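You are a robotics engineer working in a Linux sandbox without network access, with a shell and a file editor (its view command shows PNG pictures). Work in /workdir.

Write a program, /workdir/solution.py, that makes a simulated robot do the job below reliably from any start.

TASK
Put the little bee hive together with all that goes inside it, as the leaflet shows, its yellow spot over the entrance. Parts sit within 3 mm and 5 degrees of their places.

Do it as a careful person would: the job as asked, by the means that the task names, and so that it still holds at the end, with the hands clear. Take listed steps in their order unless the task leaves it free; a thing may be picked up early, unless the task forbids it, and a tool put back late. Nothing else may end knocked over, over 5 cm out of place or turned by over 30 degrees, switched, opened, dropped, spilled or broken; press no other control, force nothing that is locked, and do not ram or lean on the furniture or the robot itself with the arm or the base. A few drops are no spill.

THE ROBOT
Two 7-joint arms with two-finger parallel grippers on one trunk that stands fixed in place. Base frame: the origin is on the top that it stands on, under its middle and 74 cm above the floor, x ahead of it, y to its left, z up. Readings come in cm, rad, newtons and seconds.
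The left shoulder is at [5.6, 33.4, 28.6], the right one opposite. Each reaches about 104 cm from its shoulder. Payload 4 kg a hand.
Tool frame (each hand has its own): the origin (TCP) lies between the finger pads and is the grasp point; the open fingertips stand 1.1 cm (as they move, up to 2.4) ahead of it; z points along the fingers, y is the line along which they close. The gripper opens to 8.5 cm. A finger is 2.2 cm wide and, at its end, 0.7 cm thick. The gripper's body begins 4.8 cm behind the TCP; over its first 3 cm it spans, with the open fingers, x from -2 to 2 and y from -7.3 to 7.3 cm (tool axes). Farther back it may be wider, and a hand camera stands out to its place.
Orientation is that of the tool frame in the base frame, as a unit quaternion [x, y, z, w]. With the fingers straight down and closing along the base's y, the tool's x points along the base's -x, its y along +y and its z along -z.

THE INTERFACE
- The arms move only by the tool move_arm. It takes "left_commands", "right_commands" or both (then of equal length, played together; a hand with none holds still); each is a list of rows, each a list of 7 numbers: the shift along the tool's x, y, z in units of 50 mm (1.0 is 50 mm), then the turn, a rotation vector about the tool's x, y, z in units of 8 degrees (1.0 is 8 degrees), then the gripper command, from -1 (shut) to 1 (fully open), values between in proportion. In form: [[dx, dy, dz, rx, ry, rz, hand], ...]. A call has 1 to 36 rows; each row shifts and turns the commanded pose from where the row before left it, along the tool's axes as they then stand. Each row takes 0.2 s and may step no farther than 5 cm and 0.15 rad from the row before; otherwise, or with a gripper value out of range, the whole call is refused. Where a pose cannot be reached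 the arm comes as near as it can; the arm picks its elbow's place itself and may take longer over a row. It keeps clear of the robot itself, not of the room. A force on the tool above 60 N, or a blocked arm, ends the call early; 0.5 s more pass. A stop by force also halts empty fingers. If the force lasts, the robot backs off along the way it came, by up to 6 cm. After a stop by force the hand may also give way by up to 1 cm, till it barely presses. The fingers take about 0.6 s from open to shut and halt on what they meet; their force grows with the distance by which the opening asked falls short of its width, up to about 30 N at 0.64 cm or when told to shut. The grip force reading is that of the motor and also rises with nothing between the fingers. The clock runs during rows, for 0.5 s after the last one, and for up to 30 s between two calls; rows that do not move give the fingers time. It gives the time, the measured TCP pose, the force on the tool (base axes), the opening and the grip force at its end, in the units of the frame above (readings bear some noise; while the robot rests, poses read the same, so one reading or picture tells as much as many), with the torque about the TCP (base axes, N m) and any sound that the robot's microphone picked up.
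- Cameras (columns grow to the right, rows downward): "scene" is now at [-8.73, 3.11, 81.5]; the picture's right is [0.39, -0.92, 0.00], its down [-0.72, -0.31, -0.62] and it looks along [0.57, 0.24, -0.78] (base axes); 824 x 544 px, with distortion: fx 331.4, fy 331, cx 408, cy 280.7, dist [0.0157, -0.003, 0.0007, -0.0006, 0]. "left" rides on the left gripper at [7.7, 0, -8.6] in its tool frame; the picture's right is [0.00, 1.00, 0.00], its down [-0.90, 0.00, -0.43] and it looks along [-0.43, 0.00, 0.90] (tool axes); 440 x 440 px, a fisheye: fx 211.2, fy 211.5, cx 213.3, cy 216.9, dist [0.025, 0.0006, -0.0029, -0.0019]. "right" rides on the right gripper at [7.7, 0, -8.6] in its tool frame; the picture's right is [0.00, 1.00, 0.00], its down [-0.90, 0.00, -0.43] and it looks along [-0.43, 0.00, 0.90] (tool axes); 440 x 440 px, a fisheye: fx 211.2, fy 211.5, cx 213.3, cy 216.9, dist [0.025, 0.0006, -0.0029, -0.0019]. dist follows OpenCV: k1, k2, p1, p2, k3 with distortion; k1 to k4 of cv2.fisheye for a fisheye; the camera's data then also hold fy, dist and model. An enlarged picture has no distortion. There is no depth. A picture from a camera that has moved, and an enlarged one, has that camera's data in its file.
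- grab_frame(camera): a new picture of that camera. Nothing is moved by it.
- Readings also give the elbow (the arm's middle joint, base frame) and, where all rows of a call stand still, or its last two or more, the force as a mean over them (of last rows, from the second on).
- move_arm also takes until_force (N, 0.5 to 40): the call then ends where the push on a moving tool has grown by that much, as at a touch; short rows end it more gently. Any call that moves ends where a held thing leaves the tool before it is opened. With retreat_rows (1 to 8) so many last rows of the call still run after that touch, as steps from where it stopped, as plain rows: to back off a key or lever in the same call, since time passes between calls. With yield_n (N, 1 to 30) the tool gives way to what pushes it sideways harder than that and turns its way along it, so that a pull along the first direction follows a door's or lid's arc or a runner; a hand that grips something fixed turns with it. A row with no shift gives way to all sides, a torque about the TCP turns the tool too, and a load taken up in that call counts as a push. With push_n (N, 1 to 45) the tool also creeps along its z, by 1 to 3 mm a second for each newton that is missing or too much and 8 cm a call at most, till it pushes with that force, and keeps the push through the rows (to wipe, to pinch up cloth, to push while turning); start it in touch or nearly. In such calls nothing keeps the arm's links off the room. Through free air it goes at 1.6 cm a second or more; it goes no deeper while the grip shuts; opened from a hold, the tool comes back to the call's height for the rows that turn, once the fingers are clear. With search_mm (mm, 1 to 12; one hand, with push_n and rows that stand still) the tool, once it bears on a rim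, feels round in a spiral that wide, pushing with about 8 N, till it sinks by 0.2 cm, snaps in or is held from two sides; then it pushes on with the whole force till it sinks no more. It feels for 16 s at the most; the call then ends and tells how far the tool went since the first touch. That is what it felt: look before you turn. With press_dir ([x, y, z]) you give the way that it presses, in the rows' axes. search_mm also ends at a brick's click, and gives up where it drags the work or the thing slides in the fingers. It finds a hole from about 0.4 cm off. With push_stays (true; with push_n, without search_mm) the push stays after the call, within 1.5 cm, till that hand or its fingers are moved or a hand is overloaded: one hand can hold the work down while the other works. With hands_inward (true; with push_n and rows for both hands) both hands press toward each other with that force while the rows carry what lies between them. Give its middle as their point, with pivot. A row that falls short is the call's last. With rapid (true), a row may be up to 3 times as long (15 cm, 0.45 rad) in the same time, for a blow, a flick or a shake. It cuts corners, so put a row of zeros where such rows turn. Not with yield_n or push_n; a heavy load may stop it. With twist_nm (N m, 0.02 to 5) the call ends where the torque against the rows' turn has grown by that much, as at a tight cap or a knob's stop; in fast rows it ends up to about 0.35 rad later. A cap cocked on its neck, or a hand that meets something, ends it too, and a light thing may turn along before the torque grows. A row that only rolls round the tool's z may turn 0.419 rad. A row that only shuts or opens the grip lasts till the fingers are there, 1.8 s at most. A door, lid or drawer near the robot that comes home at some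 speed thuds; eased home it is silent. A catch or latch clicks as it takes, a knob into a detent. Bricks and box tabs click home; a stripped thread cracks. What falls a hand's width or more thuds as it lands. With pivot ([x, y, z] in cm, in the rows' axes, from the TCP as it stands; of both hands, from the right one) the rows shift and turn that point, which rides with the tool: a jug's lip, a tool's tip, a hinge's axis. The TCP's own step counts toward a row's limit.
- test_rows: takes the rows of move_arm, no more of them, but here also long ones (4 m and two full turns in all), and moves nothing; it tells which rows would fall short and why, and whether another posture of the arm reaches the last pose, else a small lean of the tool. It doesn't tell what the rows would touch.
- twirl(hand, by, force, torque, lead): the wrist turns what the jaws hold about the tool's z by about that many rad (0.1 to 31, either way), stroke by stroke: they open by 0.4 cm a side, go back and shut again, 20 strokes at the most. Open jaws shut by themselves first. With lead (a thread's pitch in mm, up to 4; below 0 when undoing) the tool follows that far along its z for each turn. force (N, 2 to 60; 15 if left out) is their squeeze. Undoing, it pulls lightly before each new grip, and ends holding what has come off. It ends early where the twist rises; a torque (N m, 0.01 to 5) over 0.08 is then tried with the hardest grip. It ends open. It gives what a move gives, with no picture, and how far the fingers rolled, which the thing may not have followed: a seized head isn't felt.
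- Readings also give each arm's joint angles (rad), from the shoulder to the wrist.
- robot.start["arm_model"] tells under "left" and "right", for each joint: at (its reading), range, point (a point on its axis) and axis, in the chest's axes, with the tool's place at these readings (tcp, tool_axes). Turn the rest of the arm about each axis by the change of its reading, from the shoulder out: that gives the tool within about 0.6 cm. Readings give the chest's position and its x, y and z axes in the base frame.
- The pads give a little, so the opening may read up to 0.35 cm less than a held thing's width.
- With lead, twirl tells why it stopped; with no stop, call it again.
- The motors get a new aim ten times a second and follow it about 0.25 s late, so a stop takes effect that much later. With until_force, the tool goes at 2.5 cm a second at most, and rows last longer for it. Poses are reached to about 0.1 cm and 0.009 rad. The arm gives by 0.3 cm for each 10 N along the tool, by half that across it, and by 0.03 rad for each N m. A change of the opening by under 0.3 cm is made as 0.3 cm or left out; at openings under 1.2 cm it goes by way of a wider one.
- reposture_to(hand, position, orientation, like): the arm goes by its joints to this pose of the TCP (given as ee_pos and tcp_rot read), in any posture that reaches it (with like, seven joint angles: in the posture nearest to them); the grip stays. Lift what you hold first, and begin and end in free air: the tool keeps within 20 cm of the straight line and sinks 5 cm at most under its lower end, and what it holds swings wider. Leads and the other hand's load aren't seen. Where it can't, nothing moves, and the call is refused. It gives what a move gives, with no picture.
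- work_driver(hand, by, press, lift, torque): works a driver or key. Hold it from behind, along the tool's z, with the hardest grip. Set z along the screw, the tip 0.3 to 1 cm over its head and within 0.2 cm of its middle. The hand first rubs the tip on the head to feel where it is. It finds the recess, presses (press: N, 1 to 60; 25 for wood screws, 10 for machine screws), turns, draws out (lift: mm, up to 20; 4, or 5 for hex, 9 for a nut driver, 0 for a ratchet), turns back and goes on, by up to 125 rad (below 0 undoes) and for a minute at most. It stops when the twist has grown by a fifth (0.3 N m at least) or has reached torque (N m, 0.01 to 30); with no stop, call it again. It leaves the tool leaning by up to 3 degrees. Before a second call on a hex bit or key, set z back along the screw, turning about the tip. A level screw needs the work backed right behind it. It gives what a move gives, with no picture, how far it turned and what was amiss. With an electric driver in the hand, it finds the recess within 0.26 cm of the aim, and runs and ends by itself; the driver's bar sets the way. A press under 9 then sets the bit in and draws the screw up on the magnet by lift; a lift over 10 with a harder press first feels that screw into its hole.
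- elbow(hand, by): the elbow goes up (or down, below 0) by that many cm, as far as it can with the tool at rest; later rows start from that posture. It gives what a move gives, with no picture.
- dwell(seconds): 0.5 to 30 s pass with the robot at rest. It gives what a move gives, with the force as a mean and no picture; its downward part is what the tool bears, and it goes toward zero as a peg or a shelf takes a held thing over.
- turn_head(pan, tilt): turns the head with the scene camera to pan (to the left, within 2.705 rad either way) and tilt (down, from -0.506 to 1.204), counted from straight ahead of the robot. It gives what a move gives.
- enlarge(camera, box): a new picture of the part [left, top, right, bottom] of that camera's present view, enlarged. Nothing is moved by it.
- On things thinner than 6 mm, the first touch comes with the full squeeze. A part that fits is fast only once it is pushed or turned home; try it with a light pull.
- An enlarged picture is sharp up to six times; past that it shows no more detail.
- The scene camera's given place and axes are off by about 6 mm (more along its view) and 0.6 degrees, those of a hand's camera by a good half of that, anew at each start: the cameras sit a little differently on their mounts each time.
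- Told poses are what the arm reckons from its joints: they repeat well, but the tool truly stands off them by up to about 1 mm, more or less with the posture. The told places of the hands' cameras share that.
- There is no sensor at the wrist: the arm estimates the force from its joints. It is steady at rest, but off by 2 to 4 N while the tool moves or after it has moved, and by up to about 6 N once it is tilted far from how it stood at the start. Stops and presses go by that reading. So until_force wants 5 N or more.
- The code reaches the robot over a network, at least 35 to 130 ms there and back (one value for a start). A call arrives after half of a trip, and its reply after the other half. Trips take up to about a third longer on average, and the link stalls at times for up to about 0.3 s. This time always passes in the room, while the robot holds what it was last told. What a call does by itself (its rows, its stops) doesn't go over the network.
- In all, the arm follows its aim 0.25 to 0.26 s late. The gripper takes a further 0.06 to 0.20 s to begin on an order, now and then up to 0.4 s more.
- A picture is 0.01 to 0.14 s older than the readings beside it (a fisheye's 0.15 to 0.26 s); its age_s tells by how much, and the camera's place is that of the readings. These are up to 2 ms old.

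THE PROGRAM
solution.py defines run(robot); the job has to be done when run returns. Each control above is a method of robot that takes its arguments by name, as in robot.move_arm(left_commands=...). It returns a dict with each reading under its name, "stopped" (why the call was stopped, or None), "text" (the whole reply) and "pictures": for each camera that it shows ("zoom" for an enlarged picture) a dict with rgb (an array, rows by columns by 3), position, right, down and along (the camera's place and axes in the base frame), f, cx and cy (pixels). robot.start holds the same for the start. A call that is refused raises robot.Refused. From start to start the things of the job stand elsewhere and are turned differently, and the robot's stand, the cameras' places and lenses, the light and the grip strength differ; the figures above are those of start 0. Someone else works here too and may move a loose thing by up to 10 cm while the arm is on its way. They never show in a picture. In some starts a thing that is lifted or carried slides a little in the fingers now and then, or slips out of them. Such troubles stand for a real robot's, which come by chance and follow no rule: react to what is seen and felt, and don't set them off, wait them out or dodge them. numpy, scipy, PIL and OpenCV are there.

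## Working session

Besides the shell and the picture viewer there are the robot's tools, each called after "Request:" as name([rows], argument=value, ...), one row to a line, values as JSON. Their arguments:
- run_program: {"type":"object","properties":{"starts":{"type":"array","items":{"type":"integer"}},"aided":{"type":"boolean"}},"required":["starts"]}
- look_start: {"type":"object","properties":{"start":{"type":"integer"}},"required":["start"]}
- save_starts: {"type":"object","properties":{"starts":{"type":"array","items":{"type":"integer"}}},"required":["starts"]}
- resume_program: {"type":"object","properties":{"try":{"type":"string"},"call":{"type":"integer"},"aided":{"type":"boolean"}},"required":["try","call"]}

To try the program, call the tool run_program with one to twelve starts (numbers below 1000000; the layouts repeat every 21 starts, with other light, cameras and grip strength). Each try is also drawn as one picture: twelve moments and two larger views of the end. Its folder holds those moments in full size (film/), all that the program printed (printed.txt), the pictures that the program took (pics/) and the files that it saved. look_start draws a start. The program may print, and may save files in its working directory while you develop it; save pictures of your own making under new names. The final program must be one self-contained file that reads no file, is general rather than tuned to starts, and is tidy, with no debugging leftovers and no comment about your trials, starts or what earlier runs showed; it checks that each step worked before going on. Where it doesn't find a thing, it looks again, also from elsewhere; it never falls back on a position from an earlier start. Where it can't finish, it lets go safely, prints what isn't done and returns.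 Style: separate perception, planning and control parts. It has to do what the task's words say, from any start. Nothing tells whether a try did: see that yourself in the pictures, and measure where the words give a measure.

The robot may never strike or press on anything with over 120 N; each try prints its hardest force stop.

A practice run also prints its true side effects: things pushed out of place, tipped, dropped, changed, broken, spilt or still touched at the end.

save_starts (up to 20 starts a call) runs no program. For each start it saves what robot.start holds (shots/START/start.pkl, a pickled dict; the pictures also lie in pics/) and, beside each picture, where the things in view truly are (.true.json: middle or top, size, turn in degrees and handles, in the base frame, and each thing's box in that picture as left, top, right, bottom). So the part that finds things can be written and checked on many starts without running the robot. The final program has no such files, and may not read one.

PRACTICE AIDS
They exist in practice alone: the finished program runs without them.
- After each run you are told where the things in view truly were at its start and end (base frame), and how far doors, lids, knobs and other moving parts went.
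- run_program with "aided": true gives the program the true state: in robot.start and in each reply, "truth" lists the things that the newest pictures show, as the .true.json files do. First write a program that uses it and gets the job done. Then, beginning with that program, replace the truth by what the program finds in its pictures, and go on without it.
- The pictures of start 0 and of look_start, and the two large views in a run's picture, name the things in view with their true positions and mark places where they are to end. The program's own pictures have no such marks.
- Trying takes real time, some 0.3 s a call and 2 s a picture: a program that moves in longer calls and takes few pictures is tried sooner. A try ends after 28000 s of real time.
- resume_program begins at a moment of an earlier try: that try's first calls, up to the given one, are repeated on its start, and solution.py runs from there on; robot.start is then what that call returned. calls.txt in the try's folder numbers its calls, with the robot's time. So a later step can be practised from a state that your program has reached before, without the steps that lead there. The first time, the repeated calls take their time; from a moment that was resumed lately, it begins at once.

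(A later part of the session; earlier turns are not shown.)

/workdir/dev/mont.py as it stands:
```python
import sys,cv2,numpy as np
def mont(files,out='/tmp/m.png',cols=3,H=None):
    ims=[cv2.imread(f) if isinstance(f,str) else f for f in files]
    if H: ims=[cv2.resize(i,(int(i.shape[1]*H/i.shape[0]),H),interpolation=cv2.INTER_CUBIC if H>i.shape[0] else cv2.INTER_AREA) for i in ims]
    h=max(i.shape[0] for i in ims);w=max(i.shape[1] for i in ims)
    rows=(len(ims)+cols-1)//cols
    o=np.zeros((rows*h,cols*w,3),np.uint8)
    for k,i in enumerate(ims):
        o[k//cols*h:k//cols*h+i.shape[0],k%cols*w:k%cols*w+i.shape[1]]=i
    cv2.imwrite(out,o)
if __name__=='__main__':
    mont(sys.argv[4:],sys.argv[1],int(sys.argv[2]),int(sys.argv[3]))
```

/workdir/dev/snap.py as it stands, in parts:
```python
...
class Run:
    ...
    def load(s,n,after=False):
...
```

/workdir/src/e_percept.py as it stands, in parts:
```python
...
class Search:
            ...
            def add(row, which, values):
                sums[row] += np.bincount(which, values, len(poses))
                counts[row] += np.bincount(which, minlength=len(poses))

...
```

View /workdir/runs/024_start21/film.png

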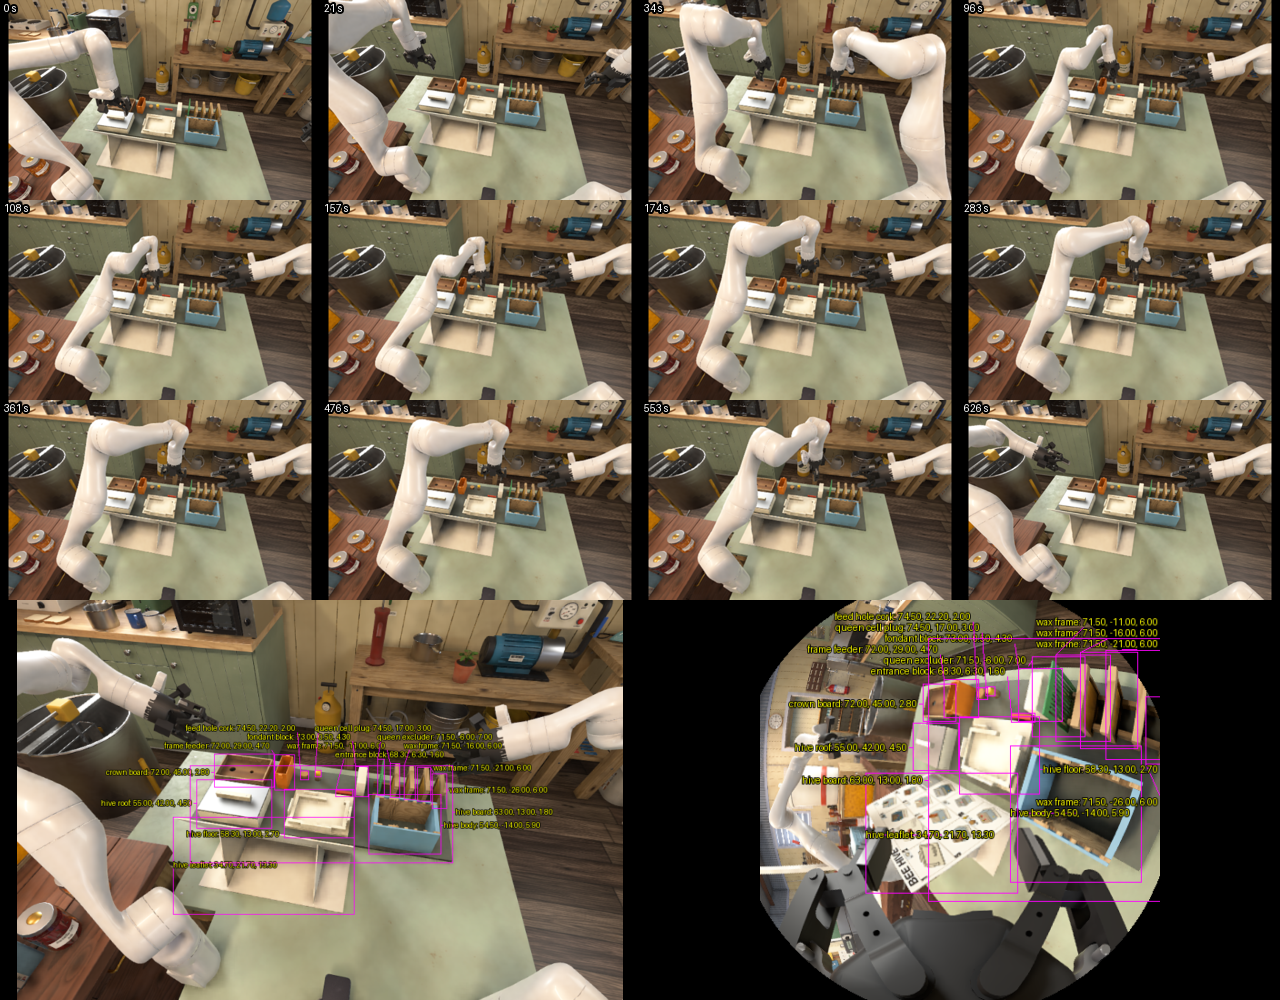

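```bash
cd /workdir; cat dev/snap.py; cat dev/plan5.py | head -50; cat > /tmp/mv.py <<'E'
import pickle,glob,numpy as np,sys
for f in sorted(glob.glob('/workdir/runs/0[12]*/snaps.pkl')):
    st=int(f.split('start')[1].split('/')[0])
    if st>=1000: continue
    try: S=pickle.load(open(f,'rb'))
    except Exception as e: continue
    sn=[s for s in S if s.get('truth')]
    if len(sn)<5: continue
    a=sn[0]['truth']
    first=[s for s in sn if s['name']=='confirm'][:1]
    for s in first:
        for t in s['truth']:
            c=[u for u in a if u['name']==t['name']]
            if not c: continue
            d=min(np.linalg.norm(np.array(u['centre'])-t['centre']) for u in c)
            if d>.3: print(f.split('/')[3],t['name'],c[0]['centre'],c[0]['yaw'],'->',t['centre'],t['yaw'],round(d,1))
E
python3 /tmp/mv.py
```

```text
import sys,time,glob,pickle,zlib,os
sys.path.insert(0,'/workdir/dev')
exec(''.join(open(f).read() for f in sorted(glob.glob('/workdir/src/*.py'))))
from mont import mont
GRIPPED_SHAPES['wasted']=SHAPES['wasted']=SHAPES['frame']
np.set_printoptions(precision=2,suppress=True,linewidth=190)
NAMES = {'hive floor':'floor','entrance block':'block','hive body':'body','queen excluder':'excluder','wax frame':'frame','frame feeder':'feeder','fondant block':'fondant','crown board':'crown','feed hole cork':'cork','queen cell plug':'plug','hive roof':'roof'}
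class Run:
    def __init__(s,name):
        s.dir='/workdir/runs/'+name;s.snaps=pickle.load(open(s.dir+'/snaps.pkl','rb'));f=s.dir+'/crc.pkl'
        if not os.path.exists(f): pickle.dump({zlib.crc32(np.ascontiguousarray(cv2.imread(p)[...,::-1]).tobytes()):p for p in glob.glob(s.dir+'/pics/*.png')},open(f,'wb'))
        s.crc=pickle.load(open(f,'rb'))
    def load(s,n,after=False):
        d=s.snaps[n];sc=Scene();sc.things=[Thing(k,p.copy()) for k,p in d['after' if after else 'things']];sc.hive=[sc.things[i] for i in d['hive']]
        for t,v in zip(sc.things,d.get('settled',())): t.settled=v
        for c,e in d['mounts'].items(): sc.mounts[c].error=e.copy()
        V=[]
        for m in d['views']:
            pic=dict(m['pic'],rgb=np.ascontiguousarray(cv2.imread(s.crc[m['crc']])[...,::-1]))
            V.append(View(pic,sc.mounts[m['cam']],[x for h in HANDS for x in hand_solids(m['tools'][h],m['widths'][h],h!=m['cam'])],m['limbs']));V[-1].meta=m
        return sc,V,(sc.things[d['thing']] if d['thing'] is not None else None),d
def truth(d,thing):
    c=[t for t in d['truth'] if NAMES.get(t['name'])==thing.kind]
    return min(c,key=lambda t:length(np.array(t['centre'])-thing.middle)) if c else dict(centre=[np.nan]*3,tilt=0,yaw=0)
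def draw(view,things,scenery,scale=1,crop=None):
    im=cv2.resize(view.rgb[...,::-1],None,fx=scale,fy=scale,interpolation=cv2.INTER_CUBIC)
    for k,t in enumerate(things):
        P,_=view.edges_of(t,scenery)
        for u in (view.project(P)+.5)*scale-.5: cv2.circle(im,tuple((u*16).round().astype(int)),12,(255,0,255) if k==0 else (255,255,0),-1,cv2.LINE_AA,4)
    if crop:
        u=view.project(things[0].middle)*scale;r=int(max(view.scale(things[0].middle)*things[0].shape.radius*crop*scale,30))
        im=cv2.getRectSubPix(im,(2*r,2*r),tuple(map(float,u)))
    return im
def show(run,ns,out='/tmp/m.png',crop=1.3,H=400,cols=3):
    R=Run(run);ims=[]
    for n in ns:
        sc,V,t,d=R.load(n,True)
        ims+=[draw(v,[t]+without(sc.hive,t),sc.things,2,crop) for v in V]
    mont(ims,out,cols,H)
if __name__=='__main__': show(sys.argv[1],list(map(int,sys.argv[2:])))
import sys;sys.path.insert(0,'/workdir/dev')
from plan1 import *
rs=np.random.default_rng(int(sys.argv[1]));N=int(sys.argv[2])
def state(O,k):
    sc,P=mk(O)
    for st in STEPS[:k]:
        th=P.next_part(st);th.pose=P.seat(st);sc.hive.append(th)
    return sc,P
for arg in sys.argv[3:]:
  k,li=map(int,arg.split(','));st=STEPS[k];lie=SHAPES[st.kind].lies[li];ok=0
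  for n in range(N):
    O=[(63,13,0),(58,13,0),(58,18,0)][n%3];sc,P=state(O,k);th=P.next_part(st);home=th.middle
    for _ in range(300):
        c=home+(P.seat(st)[:3,3]-home)*rs.uniform(0,1)+rs.normal(0,4,3);c[2]=BOARD_HEIGHT;h=rs.uniform(0,2*np.pi)
        th.pose=pose(c,Z*h)@pose(-transform(lie,th.shape.middle)*(1,1,0))@lie
        if (abs((th.middle-O)[:2])<(15,42)).all() and gap(solids_of([th]),solids_of(t for t in sc.things if t is not th and t.kind!='board'),1)>0.2: break
    relabel(th);out=''
    for rep in range(3):
        if P.plan(st,th): out+=' OK';break
        t0=time.time();f=P.shove(th);out+=' %s'%(th.middle-O)[:2].round(1)
        if not f: out+=' NOSHOVE %.0fs'%(time.time()-t0);break
        sh=(f[1][2]-f[1][1])[:3,3];sh=sh-.6*unit(sh);out+=' %s%s%s %.0fs'%(f[0][0],sh[:2].round(),LR(f[1][1]),time.time()-t0);th.pose=shifted(th.pose,sh)
    if out==' OK': ok+=1
    else: print(st.kind,li,O,out,flush=True)
  print(st.kind,li,'ok at once',ok,'of',N,flush=True)
024_start21 entrance block [74.5, 8.5, 1.6] 90.0 -> [68.2, 14.6, 1.6] 92.0 8.8
```

```bash
cd /workdir; grep -n "=====" runs/024_start26/log.txt; awk '/===== excluder/,0' runs/024_start26/log.txt | grep -v "refresh\|settle" | cut -c1-200 | head -130
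```

```text
20:  42.8 ===== block
44: 112.9 ===== body
68: 154.8 ===== excluder
176: 641.1 ===== frame
 154.8 ===== excluder
 154.8  plan right [ -0. -15.  -0.] [ -0. -15.  -0.] w 0.4 open 2.4
 154.8  > pick
 162.3   #18 confirm True excluder [66.26 -6.06  6.95] [ 0.  -0.  -0.2] moved [-0.06  0.03 -0.  ] ev 0.72 [0.47, 0.8]  true [66.5, -6.0, 7.0] y90.0 t0 err [-0.24 -0.06 -0.05] cpu 0.7
 167.7    feel True [ 0.03 -0.03 -0.04] F [-2.9 -2.5 -0.1]
 167.7   #19 confirm True excluder [66.26 -6.09  6.95] [ 0.  -0.  -0.5] moved [-0.   -0.03 -0.  ] ev 0.79 [0.77, 0.79]  true [66.5, -6.0, 7.0] y90.0 t0 err [-0.24 -0.09 -0.05] cpu 0.7
 169.7  grasped 0.36 35.6 F [-2.9 -2.4 -0.1]
 169.7  > carry
 171.0    feel True [-0.05  0.04  0.07] F [-1.8 -2.6 -1.5]
 174.0    stop: stopped in row 12 (right hand): the held thing left the tool; the commanded pose is now th [[-3.4, -0.8, -0.7]]
 174.0 !! heard: thud
 174.0 !! Setback go the part slipped out
 174.0  > back_off
 176.3  > search
 184.7   #20 recover True excluder [65.61 -3.81  6.34] [  0.3  91.  155.3] moved [ 2.08 -2.03 -0.74] ev 0.75 [0.68, 0.76, 0.81, 0.77]  true [65.8, -3.8, 6.4] y90.0 t61 err [-0.19 -0.01 -0.06] cpu 18.1
 184.7 !! found excluder [65.61 -3.81  6.34] [  0.3  91.  155.3] rr [-0.19 -0.01 -0.06]
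 184.7 !! no plan
 184.7 !! shove excluder ('left', array([58.26, -3.81,  6.1 ]), array([62.86, -3.81,  6.1 ]))
 223.3    feel True [ 0.08 -0.03 -0.07] F [0.4 0.2 1. ]
 226.7    feel True [-0.02 -0.1   0.08] F [-1.7 -0.3 -0.1]
 230.5  > search
 249.0   #21 recover True excluder [69.1  -5.12  5.84] [ 10.1  92.4 149.2] moved [ 3.49 -1.31 -0.49] ev 0.78 [0.78, 0.8, 0.76, 0.7]  true [69.3, -5.1, 5.9] y90.0 t64 err [-0.2  -0.02 -0.06] cpu 18.0
 249.0 !! found excluder [69.1  -5.12  5.84] [ 10.1  92.4 149.2] rr [-0.2  -0.02 -0.06]
 249.0 !! no plan
 249.0 !! shove excluder ('right', array([75.75, -5.12,  7.6 ]), array([62.15, -5.12,  7.6 ]))
 278.2    feel True [ 0.04 -0.02 -0.  ] F [-2.4 -1.6  1.8]
 282.4    stop: stopped in row 18 (right hand): the force on the tool changed by as much as was asked; the [[-1.7, -1.2, -0.1]]
 284.5    stop: stopped in row 8 (right hand): the force on the tool changed by as much as was asked; the  [[-2.1, -2.1, 0.7]]
 286.3    stop: stopped in row 6 (right hand): the force on the tool changed by as much as was asked; the  [[0.2, -1.1, 1.2]]
 286.3    feel False [8.09 0.66 1.1 ] F [ 0.2 -1.1  1.2]
 289.9  > search
 304.0   #22 recover True excluder [64.21 -4.64  6.1 ] [  26.4  -87.6 -141.9] moved [-4.89  0.48  0.25] ev 0.81 [0.79, 0.83, 0.82, 0.86]  true [64.4, -4.6, 6.2] y90.0 t66 err [-0.19 -0.04 -0.1 ] cpu 1
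 304.0 !! found excluder [64.21 -4.64  6.1 ] [  26.4  -87.6 -141.9] rr [-0.19 -0.04 -0.1 ]
 304.0 !! no plan
 304.0 !! shove excluder ('left', array([55.05, -4.64,  5.43]), array([59.65, -4.64,  5.43]))
 340.7    feel True [ 0.1  -0.07  0.08] F [ 0.6 -0.6  0.2]
 344.1    feel True [ 0.03 -0.05 -0.05] F [-1.   1.   0.3]
 348.0  > search
 363.5   #23 recover True excluder [65.79 -5.43  5.72] [   9.5  -92.6 -149.5] moved [ 1.58 -0.8  -0.38] ev 0.75 [0.7, 0.75, 0.79, 0.79]  true [66.0, -5.4, 5.8] y90.0 t64 err [-0.21 -0.03 -0.08] cpu 29
 363.5 !! found excluder [65.79 -5.43  5.72] [   9.5  -92.6 -149.5] rr [-0.21 -0.03 -0.08]
 363.5 !! no plan
 363.5 !! shove excluder ('left', array([58.46, -5.43,  7.23]), array([63.06, -5.43,  7.23]))
 410.6    feel True [ 0.02 -0.03  0.01] F [-0.3  0.2  0.1]
 413.9    feel True [0.06 0.   0.01] F [-0.2  0.1 -0.6]
 417.7  > search
 435.4   #24 recover True excluder [69.13 -5.44  5.72] [  1.3  94.4 152.6] moved [ 3.34 -0.01 -0.  ] ev 0.82 [0.88, 0.77, 0.73, 0.82]  true [69.3, -5.4, 5.8] y90.0 t64 err [-0.17 -0.04 -0.08] cpu 16.8
 435.4 !! found excluder [69.13 -5.44  5.72] [  1.3  94.4 152.6] rr [-0.17 -0.04 -0.08]
 435.4 !! no plan
 435.4 !! shove excluder ('right', array([75.11, -5.44,  7.66]), array([61.51, -5.44,  7.66]))
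 463.3    feel True [ 0.02 -0.07 -0.1 ] F [-2.6 -0.8  0.7]
 467.1    stop: stopped in row 16 (right hand): the force on the tool changed by as much as was asked; the [[-1.2, -0.7, 0.9]]
 469.7    stop: stopped in row 10 (right hand): the force on the tool changed by as much as was asked; the [[-4.2, -1.9, 2.0]]
 471.8    stop: stopped in row 8 (right hand): the force on the tool changed by as much as was asked; the  [[-2.1, -2.2, 1.2]]
 471.8    feel False [7.94 0.69 1.16] F [-2.1 -2.2  1.2]
 475.4  > search
 490.7   #25 recover True excluder [63.22 -4.4   6.22] [  35.6  -84.7 -136.9] moved [-5.92  1.05  0.5 ] ev 0.82 [0.79, 0.84, 0.63, 0.86]  true [63.4, -4.4, 6.3] y89.0 t68 err [-0.18  0.   -0.08] cpu 1
 490.7 !! found excluder [63.22 -4.4   6.22] [  35.6  -84.7 -136.9] rr [-0.18  0.   -0.08]
 490.7  plan left [-62.  20. -10.] [-37.  26.  60.] w 0.4 open 0.75 TAKER [50.7   3.51 31.1 ] [21. -9. 58.] [ -0. -23.  -0.]
 490.7  > pick
 519.8   #27 confirm True excluder [63.31 -4.43  6.19] [  35.9  -84.6 -136.8] moved [ 0.09 -0.03 -0.02] ev 0.84 [0.51, 0.8, 0.91, 0.84]  true [63.4, -4.4, 6.3] y89.0 t68 err [-0.09 -0.03 -0.11] cpu 1.
 525.6    feel True [0.03 0.01 0.  ] F [-1.9 -0.5  2.7]
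 525.6   #28 confirm True excluder [63.25 -4.5   6.25] [  35.5  -84.8 -136.8] moved [-0.06 -0.07  0.05] ev 0.81 [0.49, 0.85]  true [63.4, -4.4, 6.3] y90.0 t68 err [-0.15 -0.1  -0.05] cpu 0.8
 527.6  grasped 0.36 35.0 F [-1.6 -1.7  2.9]
 527.6  > hand_over
 527.6  > carry
 529.0    feel True [ 0.01  0.05 -0.01] F [-0.3 -2.2  1. ]
 540.2   #29 measure True excluder [47.97  0.06 24.01] [  -2.6    3.2 -122.1] moved [0.02 0.12 0.  ] ev 0.78 [0.57, 0.83, 0.81] hive 0.89 true [48.0, 0.1, 24.0] y148.0 t4 err [-0.03 -0.04  0.01] cpu 1
 547.2    feel True [0.1  0.08 0.06] F [-2.4 -2.3  2.2]
 547.2   #30 confirm True excluder [47.95  0.08 23.92] [  -2.6    3.2 -122.2] moved [-0.02  0.02 -0.09] ev 0.82 [0.66, 0.83]  true [48.0, 0.1, 24.0] y148.0 t4 err [-0.05 -0.02 -0.08] cpu 0.8
 549.3  grasped 0.36 35.7 F [-2.2 -1.   0.8]
 549.3  > let_go
 553.6 !! Setback hand_over there is no way for the hand
 553.6  > put_down
 553.6  > carry
 555.4    feel True [-0.21 -0.03 -0.53] F [-1.2 -1.8 -0.2]
 564.7    feel True [0.09 0.08 0.18] F [-3.1 -0.4  6.2]
 564.7  > let_go
 568.0  > search
 581.6   #31 recover True excluder [ 49.53 -19.94   6.95] [ 0.  -0.  -0.6] moved [-0.28 -0.01 -0.08] ev 0.68 [0.8, 0.69, 0.54, 0.79]  true [49.7, -19.9, 7.0] y90.0 t0 err [-0.17 -0.04 -0.05] cpu 17.8
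 581.6 !! found excluder [ 49.53 -19.94   6.95] [ 0.  -0.  -0.6] rr [-0.17 -0.04 -0.05]
 581.6  plan right [-0. -8. -1.] [-0. -8. -0.] w 0.4 open 2.4
 581.6  > pick
 605.8   #33 confirm True excluder [ 49.47 -19.9    6.95] [-0.  -0.  -0.6] moved [-0.06  0.04 -0.  ] ev 0.87 [0.73, 0.88]  true [49.7, -19.9, 7.0] y90.0 t0 err [-0.23  0.   -0.05] cpu 0.7
 611.2    feel True [ 0.   -0.01  0.07] F [-1.4 -3.4  0.4]
 611.2   #34 confirm True excluder [ 49.47 -19.91   6.95] [-0.  -0.  -0.6] moved [ 0.   -0.01 -0.  ] ev 0.85 [0.69, 0.85]  true [49.7, -19.9, 7.0] y90.0 t0 err [-0.23 -0.01 -0.05] cpu 0.7
 613.1  grasped 0.36 35.1 F [-1.4 -3.3  0.5]
 613.1  > carry
 614.5    feel True [0.01 0.02 0.01] F [-2.  -2.9  0.5]
 621.0   #35 measure True excluder [51.99 16.04 21.79] [ 0.2  2.9 -0.5] moved [-0.08  0.03 -0.35] ev 0.73 [0.79, 0.7, 0.79] hive 0.83 true [52.1, 16.0, 21.7] y90.0 t3 err [-0.11  0.04  0.09] cpu 1.5
 621.0    held miss [ 0.07 -0.07 13.64] tilt 2.9 turn 0.2 true [ 0.09 -0.1  13.55]
 624.3    feel True [ 0.02 -0.03 -0.  ] F [-1.4 -1.7  0.4]
 624.3   #36 measure True excluder [51.93 16.1  20.32] [ 0.1  0.1 -0.4] moved [-0.01  0.02 -0.03] ev 0.73 [0.82, 0.7, 0.79] hive 0.84 true [52.1, 16.1, 20.3] y90.0 t0 err [-0.17  0.    0.02] cpu 1.4
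 624.3    held miss [ 0.02  0.   12.17] tilt 0.1 turn 0.1 true [ 0.09  0.   12.15]
 624.3  align True
 628.1    feel True [ 0.07 -0.02 -0.02] F [-2.6 -0.9  1.2]
 634.9    feel True [-0.07  0.04 -0.02] F [-2.4 -0.7  0.8]
 634.9  slide True
 636.6    feel True [-0.01  0.08  0.1 ] F [-4.2 -0.6  1. ]
 636.6   #37 measure True excluder [51.92 16.2   8.15] [-0.3 -0.2 -0.5] moved [ 0.02  0.07 -0.  ] ev 0.41 [0.87, 0.39, 0.17] hive 0.83 true [52.0, 16.1, 8.2] y90.0 t0 err [-0.08  0.1  -0.05] cpu 1.4
 636.6    held miss [ 0.01  0.05 -0.  ] tilt 0.3 turn 0.1 true [-0.01  0.    0.05]
 636.6  lower True
 636.6  > let_go
 641.1   #38 measure True excluder [51.92 16.13  8.16] [-0.1 -0.2 -0.2] moved [ 0.01 -0.02  0.01] ev 0.52 [0.67, 0.58, 0.36] hive 0.83 true [52.0, 16.1, 8.2] y90.0 t0 err [-0.08  0.03 -0.04] cpu 1.4
 641.1  inspect [ 0.01 -0.01  0.01] tilt 0.2 turn 0.2 true [-0.01  0.    0.05]
 641.1 ===== frame
 641.1 !! no plan
 641.1 !! shove frame None
 641.1  > search
 656.6   #39 recover True frame [ 65.61 -12.64   5.86] [20.2 -0.1 -0.3] moved [ 0.05  0.05 -0.02] ev 0.88 [0.88, 0.9, 0.86, 0.89]  true [65.8, -12.7, 5.9] y90.0 t20 err [-0.19  0.06 -0.04] cpu 14.9
 656.6 !! found frame [ 65.61 -12.64   5.86] [20.2 -0.1 -0.3] rr [-0.19  0.06 -0.04]
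 656.6 !! no plan
 656.6 !! shove frame None
 656.6  > search
 687.9   #40 recover True frame [ 65.6  -12.65   5.86] [20.2  0.  -0.3] moved [-0.01 -0.01  0.  ] ev 0.89 [0.89, 0.91, 0.85, 0.89]  true [65.8, -12.7, 5.9] y90.0 t20 err [-0.2   0.05 -0.04] cpu 15.5
 687.9 !! found frame [ 65.6  -12.65   5.86] [20.2  0.  -0.3] rr [-0.2   0.05 -0.04]
 687.9 !! no plan
 687.9 !! shove frame None
 687.9  > search
 714.5   #41 recover True frame [ 65.6  -12.68   5.83] [ -0.  -31.6 176.9] moved [-0.   -0.03 -0.02] ev 0.87 [0.9, 0.86, 0.84, 0.87]  true [65.8, -12.7, 5.9] y90.0 t20 err [-0.2   0.02 -0.07] cpu 15.9
 714.5 !! found frame [ 65.6  -12.68   5.83] [ -0.  -31.6 176.9] rr [-0.2   0.02 -0.07]
 714.5 !! no plan
 714.5 !! shove frame None
 714.5  > search
 748.8   #42 recover True frame [ 65.59 -12.64   5.85] [ -0.1 -31.5 176.9] moved [-0.01  0.04  0.02] ev 0.87 [0.84, 0.91, 0.85, 0.89]  true [65.8, -12.7, 5.9] y90.0 t20 err [-0.21  0.06 -0.05] cpu 15.
 748.8 !! found frame [ 65.59 -12.64   5.85] [ -0.1 -31.5 176.9] rr [-0.21  0.06 -0.05]
 748.8 !! no plan
 748.8 !! shove frame None
 748.8  > search
 780.9   #43 recover True frame [ 65.59 -12.64   5.84] [ -0.  -31.5 176.9] moved [-0.    0.   -0.01] ev 0.89 [0.91, 0.92, 0.85, 0.89]  true [65.8, -12.7, 5.9] y90.0 t20 err [-0.21  0.06 -0.06] cpu 16.
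 780.9 !! found frame [ 65.59 -12.64   5.84] [ -0.  -31.5 176.9] rr [-0.21  0.06 -0.06]
```

```bash
cd /workdir; for d in runs/0*; do s=${d##*start}; [ $s -lt 1000 ] && [ -f $d/log.txt ] && echo "$d steps $(grep -c ===== $d/log.txt) slips: $(awk '/=====/{k=$3} /slipped out/{printf k" "}' $d/log.txt) moved: $(awk '/=====/{k=$3} /not where it was/{printf k" "}' $d/log.txt)"; done; cat > /tmp/mv.py <<'E'
import pickle,glob,numpy as np,sys
NAMES = {'hive floor':'floor','entrance block':'block','hive body':'body','queen excluder':'excluder','wax frame':'frame','frame feeder':'feeder','fondant block':'fondant','crown board':'crown','feed hole cork':'cork','queen cell plug':'plug','hive roof':'roof'}
for f in sorted(glob.glob('/workdir/runs/0*/snaps.pkl')):
    st=int(f.split('start')[1].split('/')[0])
    try: S=pickle.load(open(f,'rb'))
    except Exception as e: continue
    sn=[s for s in S if s.get('truth')]
    last={};touched=set()
    for s in sn:
        if s['thing'] is not None and s['name']=='measure': touched.add(s['things'][s['thing']][0])
        for t in s['truth']:
            n=t['name']
            if n=='wax frame' or NAMES.get(n) in touched: continue
            if n in last:
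                d=np.linalg.norm(np.array(last[n]['centre'])-t['centre'])
                if d>1 and abs(t['centre'][2]-last[n]['centre'][2])<.15 and t['tilt']==0: print(f.split('/')[3],'%.0f'%s['t'],s['name'],s['things'][s['thing']][0] if s['thing'] is not None else '',':',n,last[n]['centre'],last[n]['yaw'],'->',t['centre'],t['yaw'],round(d,1))
            last[n]=t
E
python3 /tmp/mv.py
```

```text
runs/014_start4 steps 13 slips: excluder  moved: 
runs/014_start5 steps 13 slips:  moved: 
runs/014_start6 steps 13 slips:  moved: 
runs/014_start7 steps 13 slips:  moved: 
runs/016_start2 steps 0 slips:  moved: 
runs/016_start3 steps 0 slips:  moved: 
runs/016_start4 steps 0 slips:  moved: 
runs/016_start6 steps 0 slips:  moved: 
runs/018_start10 steps 13 slips:  moved: 
runs/018_start11 steps 13 slips:  moved: 
runs/018_start8 steps 13 slips:  moved: 
runs/018_start9 steps 13 slips:  moved: 
runs/021_start13 steps 13 slips:  moved: 
runs/022_start12 steps 13 slips:  moved: 
runs/022_start14 steps 13 slips:  moved: 
runs/022_start15 steps 13 slips:  moved: 
runs/022_start16 steps 13 slips:  moved: 
runs/022_start17 steps 13 slips: fondant  moved: 
runs/022_start18 steps 13 slips:  moved: 
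runs/022_start19 steps 13 slips:  moved: roof 
runs/024_start21 steps 1 slips:  moved: 
runs/024_start22 steps 13 slips:  moved: 
runs/024_start23 steps 13 slips:  moved: 
runs/024_start24 steps 13 slips:  moved: 
runs/024_start25 steps 15 slips: excluder feeder roof  moved: 
runs/024_start26 steps 4 slips: excluder  moved: 
runs/024_start27 steps 13 slips:  moved: roof 
runs/024_start28 steps 13 slips:  moved: 
015_start1008 773 recover crown : crown board [72.0, 45.0, 2.8] 90.0 -> [70.1, 43.3, 2.8] 91.0 2.5
015_start1008 1054 recover roof : hive roof [55.0, 42.0, 4.5] 90.0 -> [55.1, 40.8, 4.5] 90.0 1.2
015_start1010 626 recover feeder : frame feeder [67.0, 34.0, 4.7] 90.0 -> [56.5, 31.7, 4.7] 87.0 10.7
015_start1016 202 refresh  : hive body [49.5, -14.0, 5.9] 90.0 -> [50.5, -20.0, 5.9] 90.0 6.1
018_start8 517 refresh  : feed hole cork [69.5, 22.2, 2.0] 90.0 -> [67.7, 27.9, 2.0] 79.0 6.0
019_start1101 1044 recover roof : hive roof [50.0, 47.0, 4.5] 90.0 -> [50.4, 42.4, 4.5] 90.0 4.6
019_start1102 898 refresh  : frame feeder [67.0, 29.0, 4.7] 90.0 -> [65.1, 31.4, 4.7] 86.0 3.1
019_start1102 925 recover feeder : frame feeder [65.1, 31.4, 4.7] 86.0 -> [63.3, 30.1, 4.7] 89.0 2.2
019_start1103 530 trace_hive  : hive floor [53.3, 18.0, 2.7] 90.0 -> [53.5, 13.3, 2.7] 97.0 4.7
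021_start13 413 refresh  : frame feeder [67.0, 34.0, 4.7] 90.0 -> [64.5, 36.8, 4.7] 92.0 3.8
022_start19 601 refresh  : hive roof [55.0, 42.0, 4.5] 90.0 -> [61.0, 35.8, 4.5] 90.0 8.6
023_start1105 870 recover feeder : frame feeder [67.0, 34.0, 4.7] 90.0 -> [62.1, 30.8, 4.7] 88.0 5.9
023_start1105 1010 recover fondant : fondant block [68.0, 5.3, 4.3] 91.0 -> [67.3, 6.2, 4.3] 91.0 1.1
024_start21 83 refresh  : entrance block [74.5, 8.5, 1.6] 90.0 -> [68.2, 14.6, 1.6] 92.0 8.8
024_start21 119 recover block : entrance block [68.2, 14.6, 1.6] 92.0 -> [68.2, 10.5, 1.6] 90.0 4.1
024_start21 174 recover block : entrance block [68.2, 10.5, 1.6] 90.0 -> [68.3, 6.3, 1.6] 91.0 4.2
024_start23 456 confirm crown : crown board [67.0, 50.0, 2.8] 90.0 -> [67.6, 44.0, 2.8] 89.0 6.0
024_start27 607 refresh  : hive roof [50.0, 47.0, 4.5] 90.0 -> [57.0, 43.6, 4.5] 91.0 7.8
```

```bash
cd /workdir; cat src/a_geometry.py; cat dev/plan1.py; cat dev/sub.py
```

```text
"""Puts a little bee hive together with two arms and three cameras.

Lengths are in cm and angles in rad. A pose is a 4 x 4 matrix in the base frame.
The sections are: geometry, the kit, perception, planning, control and the job.
"""
from contextlib import suppress
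from dataclasses import dataclass, field, replace
from functools import cached_property, lru_cache
from itertools import chain, cycle, islice, permutations, product

import cv2
import numpy as np
from scipy.spatial import ConvexHull
from scipy.spatial.transform import Rotation

# ======================================================================== geometry

X, Y, Z = np.eye(3)


def pose(position=(0, 0, 0), turn=(0, 0, 0)):
    """The pose with this position and this rotation vector or matrix."""
    turn = np.asarray(turn, float)
    result = np.eye(4)
    result[:3, :3] = turn if turn.ndim == 2 else cv2.Rodrigues(turn)[0]
    result[:3, 3] = position
    return result


def inverse(frame):
    return pose(-frame[:3, :3].T @ frame[:3, 3], frame[:3, :3].T)


def transform(frame, points):
    return np.asarray(points) @ frame[:3, :3].T + frame[:3, 3]


def shifted(frame, shift):
    return pose(shift) @ frame


def turned(frame, turn, pivot):
    """The frame after a turn about a point."""
    return pose(pivot, turn) @ pose(-np.asarray(pivot)) @ frame


def turn_of(frame):
    return Rotation.from_matrix(frame[:3, :3]).as_rotvec()


def angle_between(one, other):
    return np.linalg.norm(turn_of(inverse(one) @ other))


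def length(vectors):
    return np.linalg.norm(vectors, axis=-1)


def unit(vectors):
    return vectors / (length(vectors)[..., None] + 1e-12)


def tilt_of(frame):
    return np.arccos(np.clip(frame[2, 2], -1, 1))


def bounds(points, margin=0.0):
    return points.min(0) - margin, points.max(0) + margin


def box_round(points, margin=0.0):
    return np.array(list(product(*np.transpose(bounds(points, margin)))))


def grid(area, step):
    """Points all over an area, as columns by rows by 2."""
    return np.stack(np.meshgrid(*(np.arange(low, high, step) for low, high in np.transpose(area)), indexing="ij"), -1)


def span(half, middle=0.0):
    return middle - half, middle + half


def steps(reach, step):
    """Evenly spaced values from -reach to reach, with 0 among them."""
    count = int(round(reach / step))
    return np.arange(-count, count + 1) * step


def box(xs, ys, zs, material):
    return np.array(list(product(xs, ys, zs)), float), material


def prism(axis, ends, section, material):
    """A convex section drawn along an axis (0, 1 or 2)."""
    return np.array([np.insert(corner, axis, end) for end in ends
                     for corner in np.asarray(section, float)]), material


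def circle(radius, middle=(0, 0), corners=24):
    angles = np.arange(corners) * 2 * np.pi / corners
    return radius * np.c_[np.cos(angles), np.sin(angles)] + middle


def rounded_box(half_x, half_y, height, radius, material):
    ways = unit(np.array([X, Y, Z, (1, 1, 1), *permutations((0, 1, np.sqrt(3)))]))
    corner = np.array([half_x, half_y, height / 2]) - radius + radius * ways
    return np.concatenate([corner * signs for signs in product((-1, 1), repeat=3)]) + Z * height / 2, material


class Shape:
    """A union of convex solids, each given by its corners and its material."""

    def __init__(self, solids):
        self.hulls = [ConvexHull(corners) for corners, _ in solids]
        self.materials = np.array([material for _, material in solids])
        planes = [hull.equations[np.unique(hull.equations.round(4) + 0.0, axis=0, return_index=True)[1]]
                  for hull in self.hulls]
        self.batches = []
        for count in sorted({len(each) for each in planes}):
            members = [k for k, each in enumerate(planes) if len(each) == count]
            self.batches.append((members, np.array([planes[k] for k in members], np.float32)))
        corners = np.concatenate([corners for corners, _ in solids])
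        self.corners = corners[ConvexHull(corners).vertices]
        self.low, self.high = corners.min(0), corners.max(0)
        self.middle = (self.low + self.high) / 2
        self.radius = length(corners - self.middle).max()

    def distances(self, points):
        """Points by solids: about how far each point lies outside each solid."""
        result = np.empty((len(points), len(self.hulls)), np.float32)
        for members, planes in self.batches:
            heights = planes[..., :3].transpose(1, 0, 2) @ points.T.astype(np.float32)
            result[:, members] = (heights + planes[..., 3].T[..., None]).max(0).T
        return result

    def solid_at(self, points):
        distances = self.distances(points)
        return np.where(distances.min(1) < 0, distances.argmin(1), -1)

    def cast(self, origin, rays, swell=0.0):
        """How far each unit ray goes before it meets the shape."""
        depth = np.full(len(rays), np.inf, np.float32)
        offset = self.middle - origin
        near = np.flatnonzero(offset @ offset - (rays @ offset) ** 2 < (self.radius + 2 * abs(swell)) ** 2)
        for _, planes in self.batches if len(near) else ():
            room = (swell - planes[..., 3] - planes[..., :3] @ origin.astype(np.float32)).T[..., None]
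            rate = planes[..., :3].transpose(1, 0, 2) @ rays[near].T.astype(np.float32)
            rate[np.abs(rate) < 1e-7] = 1e-7
            reach = room / rate
            enter, leave = np.where(rate < 0, reach, 0).max(0), np.where(rate > 0, reach, np.inf).min(0)
            depth[near] = np.minimum(depth[near], np.where(enter < leave, enter, np.inf).min(0))
        return depth

    @cached_property
    def edges(self):
        """Points along the edges: place, direction and the normals of the two faces."""
        spacing = np.clip(self.radius / 25, 0.2, 1.0)
        rows = []
        for k, hull in enumerate(self.hulls):
            normals = hull.equations[:, :3]
            for face, (corners, neighbours) in enumerate(zip(hull.simplices, hull.neighbors)):
                for opposite, other in enumerate(neighbours):
                    if other > face and normals[face] @ normals[other] < 0.9995:
                        start, end = hull.points[np.delete(corners, opposite)]
                        count = max(1, round(length(end - start) / spacing))
                        rows += [(start + (end - start) * (i + 0.5) / count, unit(end - start),
                                  normals[face], normals[other], (k, k, k)) for i in range(count)]
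        place, way, one, two, owner = np.array(rows).transpose(1, 0, 2)
        owner = owner[:, 0].astype(int)
        beside, other_side, beyond = (self.solid_at(place + 0.03 * shift)
                                      for shift in (one - two, two - one, one + two))
        alike = lambda solid: (solid >= 0) & (solid != owner) & (self.materials[solid] == self.materials[owner])
        seam = (alike(beside) & (other_side < 0) | alike(other_side) & (beside < 0)) & (beyond < 0)
        buried = (beside >= 0) & (other_side >= 0) & (beyond >= 0)
        keep = ~(seam & ((one * two).sum(1) < 0.8)) & ~buried
        return place[keep], way[keep], one[keep], two[keep]

    @cached_property
    def faces(self):
        """Points spread over the open surface: place, normal and material."""
        random = np.random.default_rng(0)
        triangles = np.concatenate([hull.points[hull.simplices] for hull in self.hulls])
        normals = np.concatenate([hull.equations[:, :3] for hull in self.hulls])
        materials = np.repeat(self.materials, [len(hull.simplices) for hull in self.hulls])
        areas = length(np.cross(triangles[:, 1] - triangles[:, 0], triangles[:, 2] - triangles[:, 0]))
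        chosen = random.choice(len(areas), 900, p=areas / areas.sum())
        place = np.einsum("nk,nkd->nd", random.dirichlet((1, 1, 1), len(chosen)), triangles[chosen])
        bare = self.solid_at(place + 0.02 * normals[chosen]) < 0
        return place[bare], normals[chosen][bare], materials[chosen][bare]

    @cached_property
    def skin(self):
        """Points that stand for the shape in tests for room."""
        return np.concatenate([*(hull.points for hull in self.hulls), [hull.points.mean(0) for hull in self.hulls],
                               self.edges[0][::2], self.faces[0][:200]])

    @cached_property
    def lies(self):
        """The poses in which it rests on the plane z = 0, on each of its six sides; upright first."""
        planes, result = ConvexHull(self.corners).equations, []
        for down in (-Z, X, -X, Y, -Y, Z):
            plane = planes[(planes[:, :3] @ down / -(planes[:, :3] @ self.middle + planes[:, 3])).argmax()]
            result.append(pose(-Z * plane[3], Rotation.align_vectors([-Z], [plane[:3]])[0].as_matrix()))
        return result

    def in_sight(self, eye, points):
        """Which of the shape's own points it does not hide from the eye."""
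        rays = points - eye
        return self.cast(eye, unit(rays), -0.002) > length(rays) - 0.06

    def edges_in_sight(self, eye, among=slice(None)):
        """Creases that face the eye and the outlines of round faces."""
        place, _, one, two = (each[among] for each in self.edges)
        first, second = ((eye - place) * one).sum(1) > 0, ((eye - place) * two).sum(1) > 0
        shown = np.where((one * two).sum(1) < 0.8, first | second, first != second)
        shown[shown] = self.in_sight(eye, place[shown])
        return shown

    def faces_in_sight(self, eye, among=slice(None)):
        place, normal, _ = (each[among] for each in self.faces)
        shown = (unit(eye - place) * normal).sum(1) > 0.15
        shown[shown] = self.in_sight(eye, place[shown])
        return shown


def gap(some, others, enough):
    """The least distance between two lists of (shape, pose), below 0 where they overlap; at most enough."""
    least = enough
    for one, other in product(some, others):
        if length(transform(one[1], one[0].middle) - transform(other[1], other[0].middle)) \
                > one[0].radius + other[0].radius + enough:
            continue
        for (probe, probe_pose), (shape, frame) in ((one, other), (other, one)):
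            points = transform(inverse(frame) @ probe_pose, probe.skin)
            points = points[((points > shape.low - enough) & (points < shape.high + enough)).all(1)]
            if len(points):
                least = min(least, shape.distances(points).min())
    return least


def heights(solids, spots):
    """How high the solids reach over each spot."""
    eye, flat = np.append(spots.mean((0, 1)), 2000.0), spots.reshape(-1, 2)
    rays = unit(np.c_[flat, np.zeros(len(flat))] - eye)
    depth = np.min([shape.cast(transform(inverse(frame), eye), rays @ frame[:3, :3]) for shape, frame in solids], 0)
    return np.maximum(eye[2] + depth * rays[:, 2], 0).reshape(spots.shape[:2])
import sys,time,glob
exec(''.join(open(f).read() for f in sorted(glob.glob('/workdir/src/*.py'))))
np.set_printoptions(precision=2,suppress=True,linewidth=170)
OFF=[('board',0,0,0),('rack',0,0,0),('body',-8.5,-27,.9),('floor',-4.75,0,.9),('roof',-8,29,.9),('crown',9,32,.9),('feeder',9,16,.9),('fondant',10,-12.5,.9),('excluder',8.5,-19,.9)]+[('frame',8.5,y,.9) for y in(-24,-29,-34,-39)]+[('block',11.5,-4.5,.9),('plug',11.5,4,1.1),('cork',11.5,9.2,.9)]
def mk(O):
    sc=Scene();sc.things=[Thing(k,pose(np.add(O,(x,y,z)))) for k,x,y,z in OFF];sc.hive=[sc.one('floor')];return sc,Planner(sc)
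LR=lambda t:np.degrees(lean_and_roll(t))[[0,1,3]].round()
if __name__=='__main__':
  for O in((63,13,0),(58,13,0),(58,18,0)):
    sc,P=mk(O);hand='left'
    cur={h:P.post(h) for h in HANDS};print(O)
    for st in STEPS:
        t0=time.time();th=P.next_part(st);p=P.plan(st,th);t1=time.time()
        if p.hand!=hand: route(hand,cur[hand],P.post(hand),lambda t:hand_solids(t,8.5),P.obstacles(),4);cur[hand]=P.post(hand)
        hand=p.hand;oth=hand_solids(cur[other_hand(hand)],8.5)
        w1=route(hand,cur[hand],p.drawn_back(p.grasp),lambda t:hand_solids(t,p.opening),P.obstacles()+oth,4)
        w2=route(hand,shifted(p.grasp,2*Z),p.tool(st.entry+APPROACH),p.load,P.obstacles(th)+oth,2.4,2)
        print(' %-8s %-5s'%(st.kind,hand),p.taker is None,'lean',LR(p.grasp),'->',LR(p.tool()),'at',p.grip.tool[:3,3].round(1),'open %.2f drop %.1f'%(p.opening,P.drop(p)),'z',[round(w[2,3]) for w in w1],[round(w[2,3]) for w in w2],'wr %.0f'%max(length(wrist_of(w)-shoulder(hand)) for w in w1+w2),'t %.1f %.1f'%(t1-t0,time.time()-t1),end=' ')
        th.pose=p.seat();print('OVERLAP' if plausibility(th,sc.things)<1 else '');sc.hive.append(th);cur[hand]=p.drawn_back(p.tool())
def sub(f,a,b):
    f=f if '/' in f else __import__('glob').glob('/workdir/src/'+f+'*')[0]
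    s=open(f).read(); assert s.count(a)>=1,(f,a); open(f,'w').write(s.replace(a,b,1))
```

```bash
cd /workdir; sed -n '/^class Scene/,$p' src/e_percept.py; grep -n "^def \|^class " src/e_percept.py src/d_view.py
```

```text
class Scene:
    """Where the things are and how the cameras sit, as the pictures have shown."""

    def __init__(self):
        self.things, self.hive = [], []
        self.mounts = {"scene": Mount(0.0007), **{hand: Mount(0.002) for hand in HANDS}}

    def one(self, kind):
        return next((thing for thing in self.things if thing.kind == kind), None)

    @property
    def corners(self):
        return np.concatenate([thing.corners for thing in self.things])

    @property
    def loose(self):
        return [thing for thing in without(self.things, *self.hive) if thing.kind not in FIXTURES]

    def area(self, point=(0, 0), reach=1000.0):
        """The part of the board, and of the table beside and behind it, that lies within reach of a point."""
        low, high = bounds(self.one("board").corners[:, :2], 5)
        low[0] += 5
        middle = np.clip(point[:2], low, high)
        return np.maximum(low, middle - reach), np.minimum(high, middle + reach)

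    def missing(self, kinds):
        known = [thing.kind for thing in self.things]
        return [kind for k, kind in enumerate(kinds) if kinds[:k + 1].count(kind) > known.count(kind)]

    def discover(self, views, kinds, area):
        """Looks for those of the kinds that are not yet known."""
        for kind in self.missing(kinds):
            thing = Thing(kind, np.eye(4))
            least = SURE if kind in (*LANDMARKS, "board") else CERTAIN
            if find(views, thing, [*self.things, thing], self.area() if self.one("board") else area) > least:
                self.things.append(thing)
                if kind == "board":
                    thing.pose = thing.pose @ pose(turn=Z * np.pi * (thing.pose[0, 0] < 0))
                    self.things.append(Thing("rack", thing.pose))

    def calibrate(self, head, hands):
        """Sets the cameras' mounts right by the things that all of them see."""
        before = {thing: thing.middle for thing in self.things}
        self.things = [thing for thing in self.things if relocate(hands, thing, self.things, 4) > DOUBTFUL]
        if self.things:
            shift = np.median([thing.middle - before[thing] for thing in self.things], 0)
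            head.mount.error = inverse(head.told) @ shifted(head.told @ head.mount.error, shift)
            self.refine([head, *hands], (0.4, 0.25, 0.12, 0.06))

    def refine(self, views, blurs=(0.12, 0.06, 0.04)):
        fit(views, [resting(thing) for thing in self.things], self.things, blurs, calibrate=True)
        for thing in self.things:
            relabel(thing)

    def confirm(self, views, thing):
        """Measures a loose thing anew. False, and nothing changes, if it isn't near its place."""
        before, as_it_was = thing.pose, evidence(views, thing, self.things)
        if relocate(views, thing, self.things, 1.5, resting if thing.settled else unbound) < max(SURE, as_it_was - 0.06):
            thing.pose = before
            return as_it_was > SURE
        return True

    def recover(self, views, thing, area, guesses):
        """Looks in an area for a thing, any way up, and for what it has upset. False if it isn't found."""
        least = {other: DOUBTFUL for other in without(self.loose, thing)}
        least.update({other: SURE for other in self.hive if other.kind in ROUND})
        upset = [other for other in least if evidence(views, other, self.things, unseen=1.0) < least[other]]
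        if not find_fallen(views, thing, without(self.things, *upset), area, guesses):
            return False
        self.hive = without(self.hive, *upset)
        while upset:
            other = upset.pop()
            find_fallen(views, other, without(self.things, *upset), self.area(other.middle, 13), [other.pose])
        return True

    def let_fall(self, thing):
        """Takes it that a part which has slipped out went straight down."""
        others = solids_of(without(self.things, thing))
        while thing.corners[:, 2].min() > 0.5 and gap([(thing.shape, shifted(thing.pose, -0.3 * Z))], others, 0) > -0.1:
            thing.pose = shifted(thing.pose, -0.3 * Z)

    def take_in(self, thing, seat):
        """Counts a part as one with the hive from now on, level and at the height of its seat."""
        local = inverse(seat) @ thing.pose
        thing.pose = seat @ pose(transform(local, thing.shape.middle) * (1, 1, 0), Z * np.arctan2(local[1, 0], local[0, 0]))
        self.hive.append(thing)

    def hive_evidence(self, views):
        scores = [evidence(views, thing, self.things, None) for thing in self.hive if thing.shape.radius > 10]
        return max([score for score in scores if score is not None] or [SURE])

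    def trace_hive(self, views):
        """Follows the hive as a whole if it has been moved."""
        marker = self.one("body") if self.one("body") in self.hive else self.hive[0]
        before, places = marker.pose, [inverse(marker.pose) @ thing.pose for thing in self.hive]
        search = Search(views, marker.kind, without(self.things, *self.hive))
        results = []
        for start in (before, *search.standing_in(self.area(marker.middle, 13), before[2, 3])):
            for thing, place in zip(self.hive, places):
                thing.pose = start @ place
            fit(views, [standing(self.hive)], self.things)
            results.append((self.hive_evidence(views) - 0.03 * angle_between(before, marker.pose), marker.pose))
        score, best = max(results, key=lambda result: result[0])
        for thing, place in zip(self.hive, places):
            thing.pose = (best if score > SURE else before) @ place
        return score > SURE

    def refresh(self, views):
        """Follows whatever the views show to have been set down elsewhere."""
        for thing in self.loose:
            before = thing.pose
            if thing.settled and evidence(views, thing, self.things, unseen=1.0) < DOUBTFUL \
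                    and find(views, thing, self.things, self.area(thing.middle, 13)) < CERTAIN:
                thing.pose = before
        if self.hive_evidence(views) < SURE:
            self.trace_hive(views)

    def measure(self, views, thing, tool=None):
        """Measures a part, held by a tool or let go, together with the hive. False if either isn't seen."""
        fit(views, [standing(self.hive)], self.things)
        if self.hive_evidence(views) < SURE and not self.trace_hive(views) and self.hive_evidence(views) < DOUBTFUL:
            return False
        freedom_of = unbound if tool is None else lambda thing: gripped(thing, tool)
        axes = (X, Z, Y) if tool is None else tool[:3, [0, 2, 1]].T
        return relocate(views, thing, self.things, 1.5, freedom_of, axes, [standing(self.hive)]) > SURE - 0.05
src/e_percept.py:24:class Thing:
src/e_percept.py:43:def solids_of(things):
src/e_percept.py:47:def interpolate(image, pixels):
src/e_percept.py:54:class Mount:
src/e_percept.py:60:class View:
src/e_percept.py:163:class Freedom:
src/e_percept.py:170:def standing(things, shift=0.5, rise=1e-3):
src/e_percept.py:174:def unbound(thing):
src/e_percept.py:178:def gripped(thing, tool):
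src/e_percept.py:182:def fit(views, freedoms, scenery, blurs=(0.2, 0.1, 0.05), calibrate=False):
src/e_percept.py:220:def solve_edges(readings, firmness, moved):
src/e_percept.py:235:def twist_rates(frame, places, pull):
src/e_percept.py:241:def evidence(views, thing, scenery, unseen=0.0):
src/e_percept.py:268:def sketch(kind):
src/e_percept.py:278:class Search:
src/e_percept.py:417:def plausibility(thing, scenery):
src/e_percept.py:427:def choose(views, thing, poses, freedom_of, scenery, along=(), habit=0.0):
src/e_percept.py:447:def without(things, *left_out):
src/e_percept.py:451:def resting(thing):
src/e_percept.py:455:def relocate(views, thing, scenery, reach, freedom_of=resting, axes=(X, Y, Z), along=()):
src/e_percept.py:461:def find(views, thing, scenery, area):
src/e_percept.py:468:def find_fallen(views, thing, scenery, area, guesses):
src/e_percept.py:484:def lay_flat(thing):
src/e_percept.py:494:def relabel(thing):
src/e_percept.py:512:class Scene:
src/d_view.py:5:class Lens:
src/d_view.py:58:def camera_pose(picture):
```

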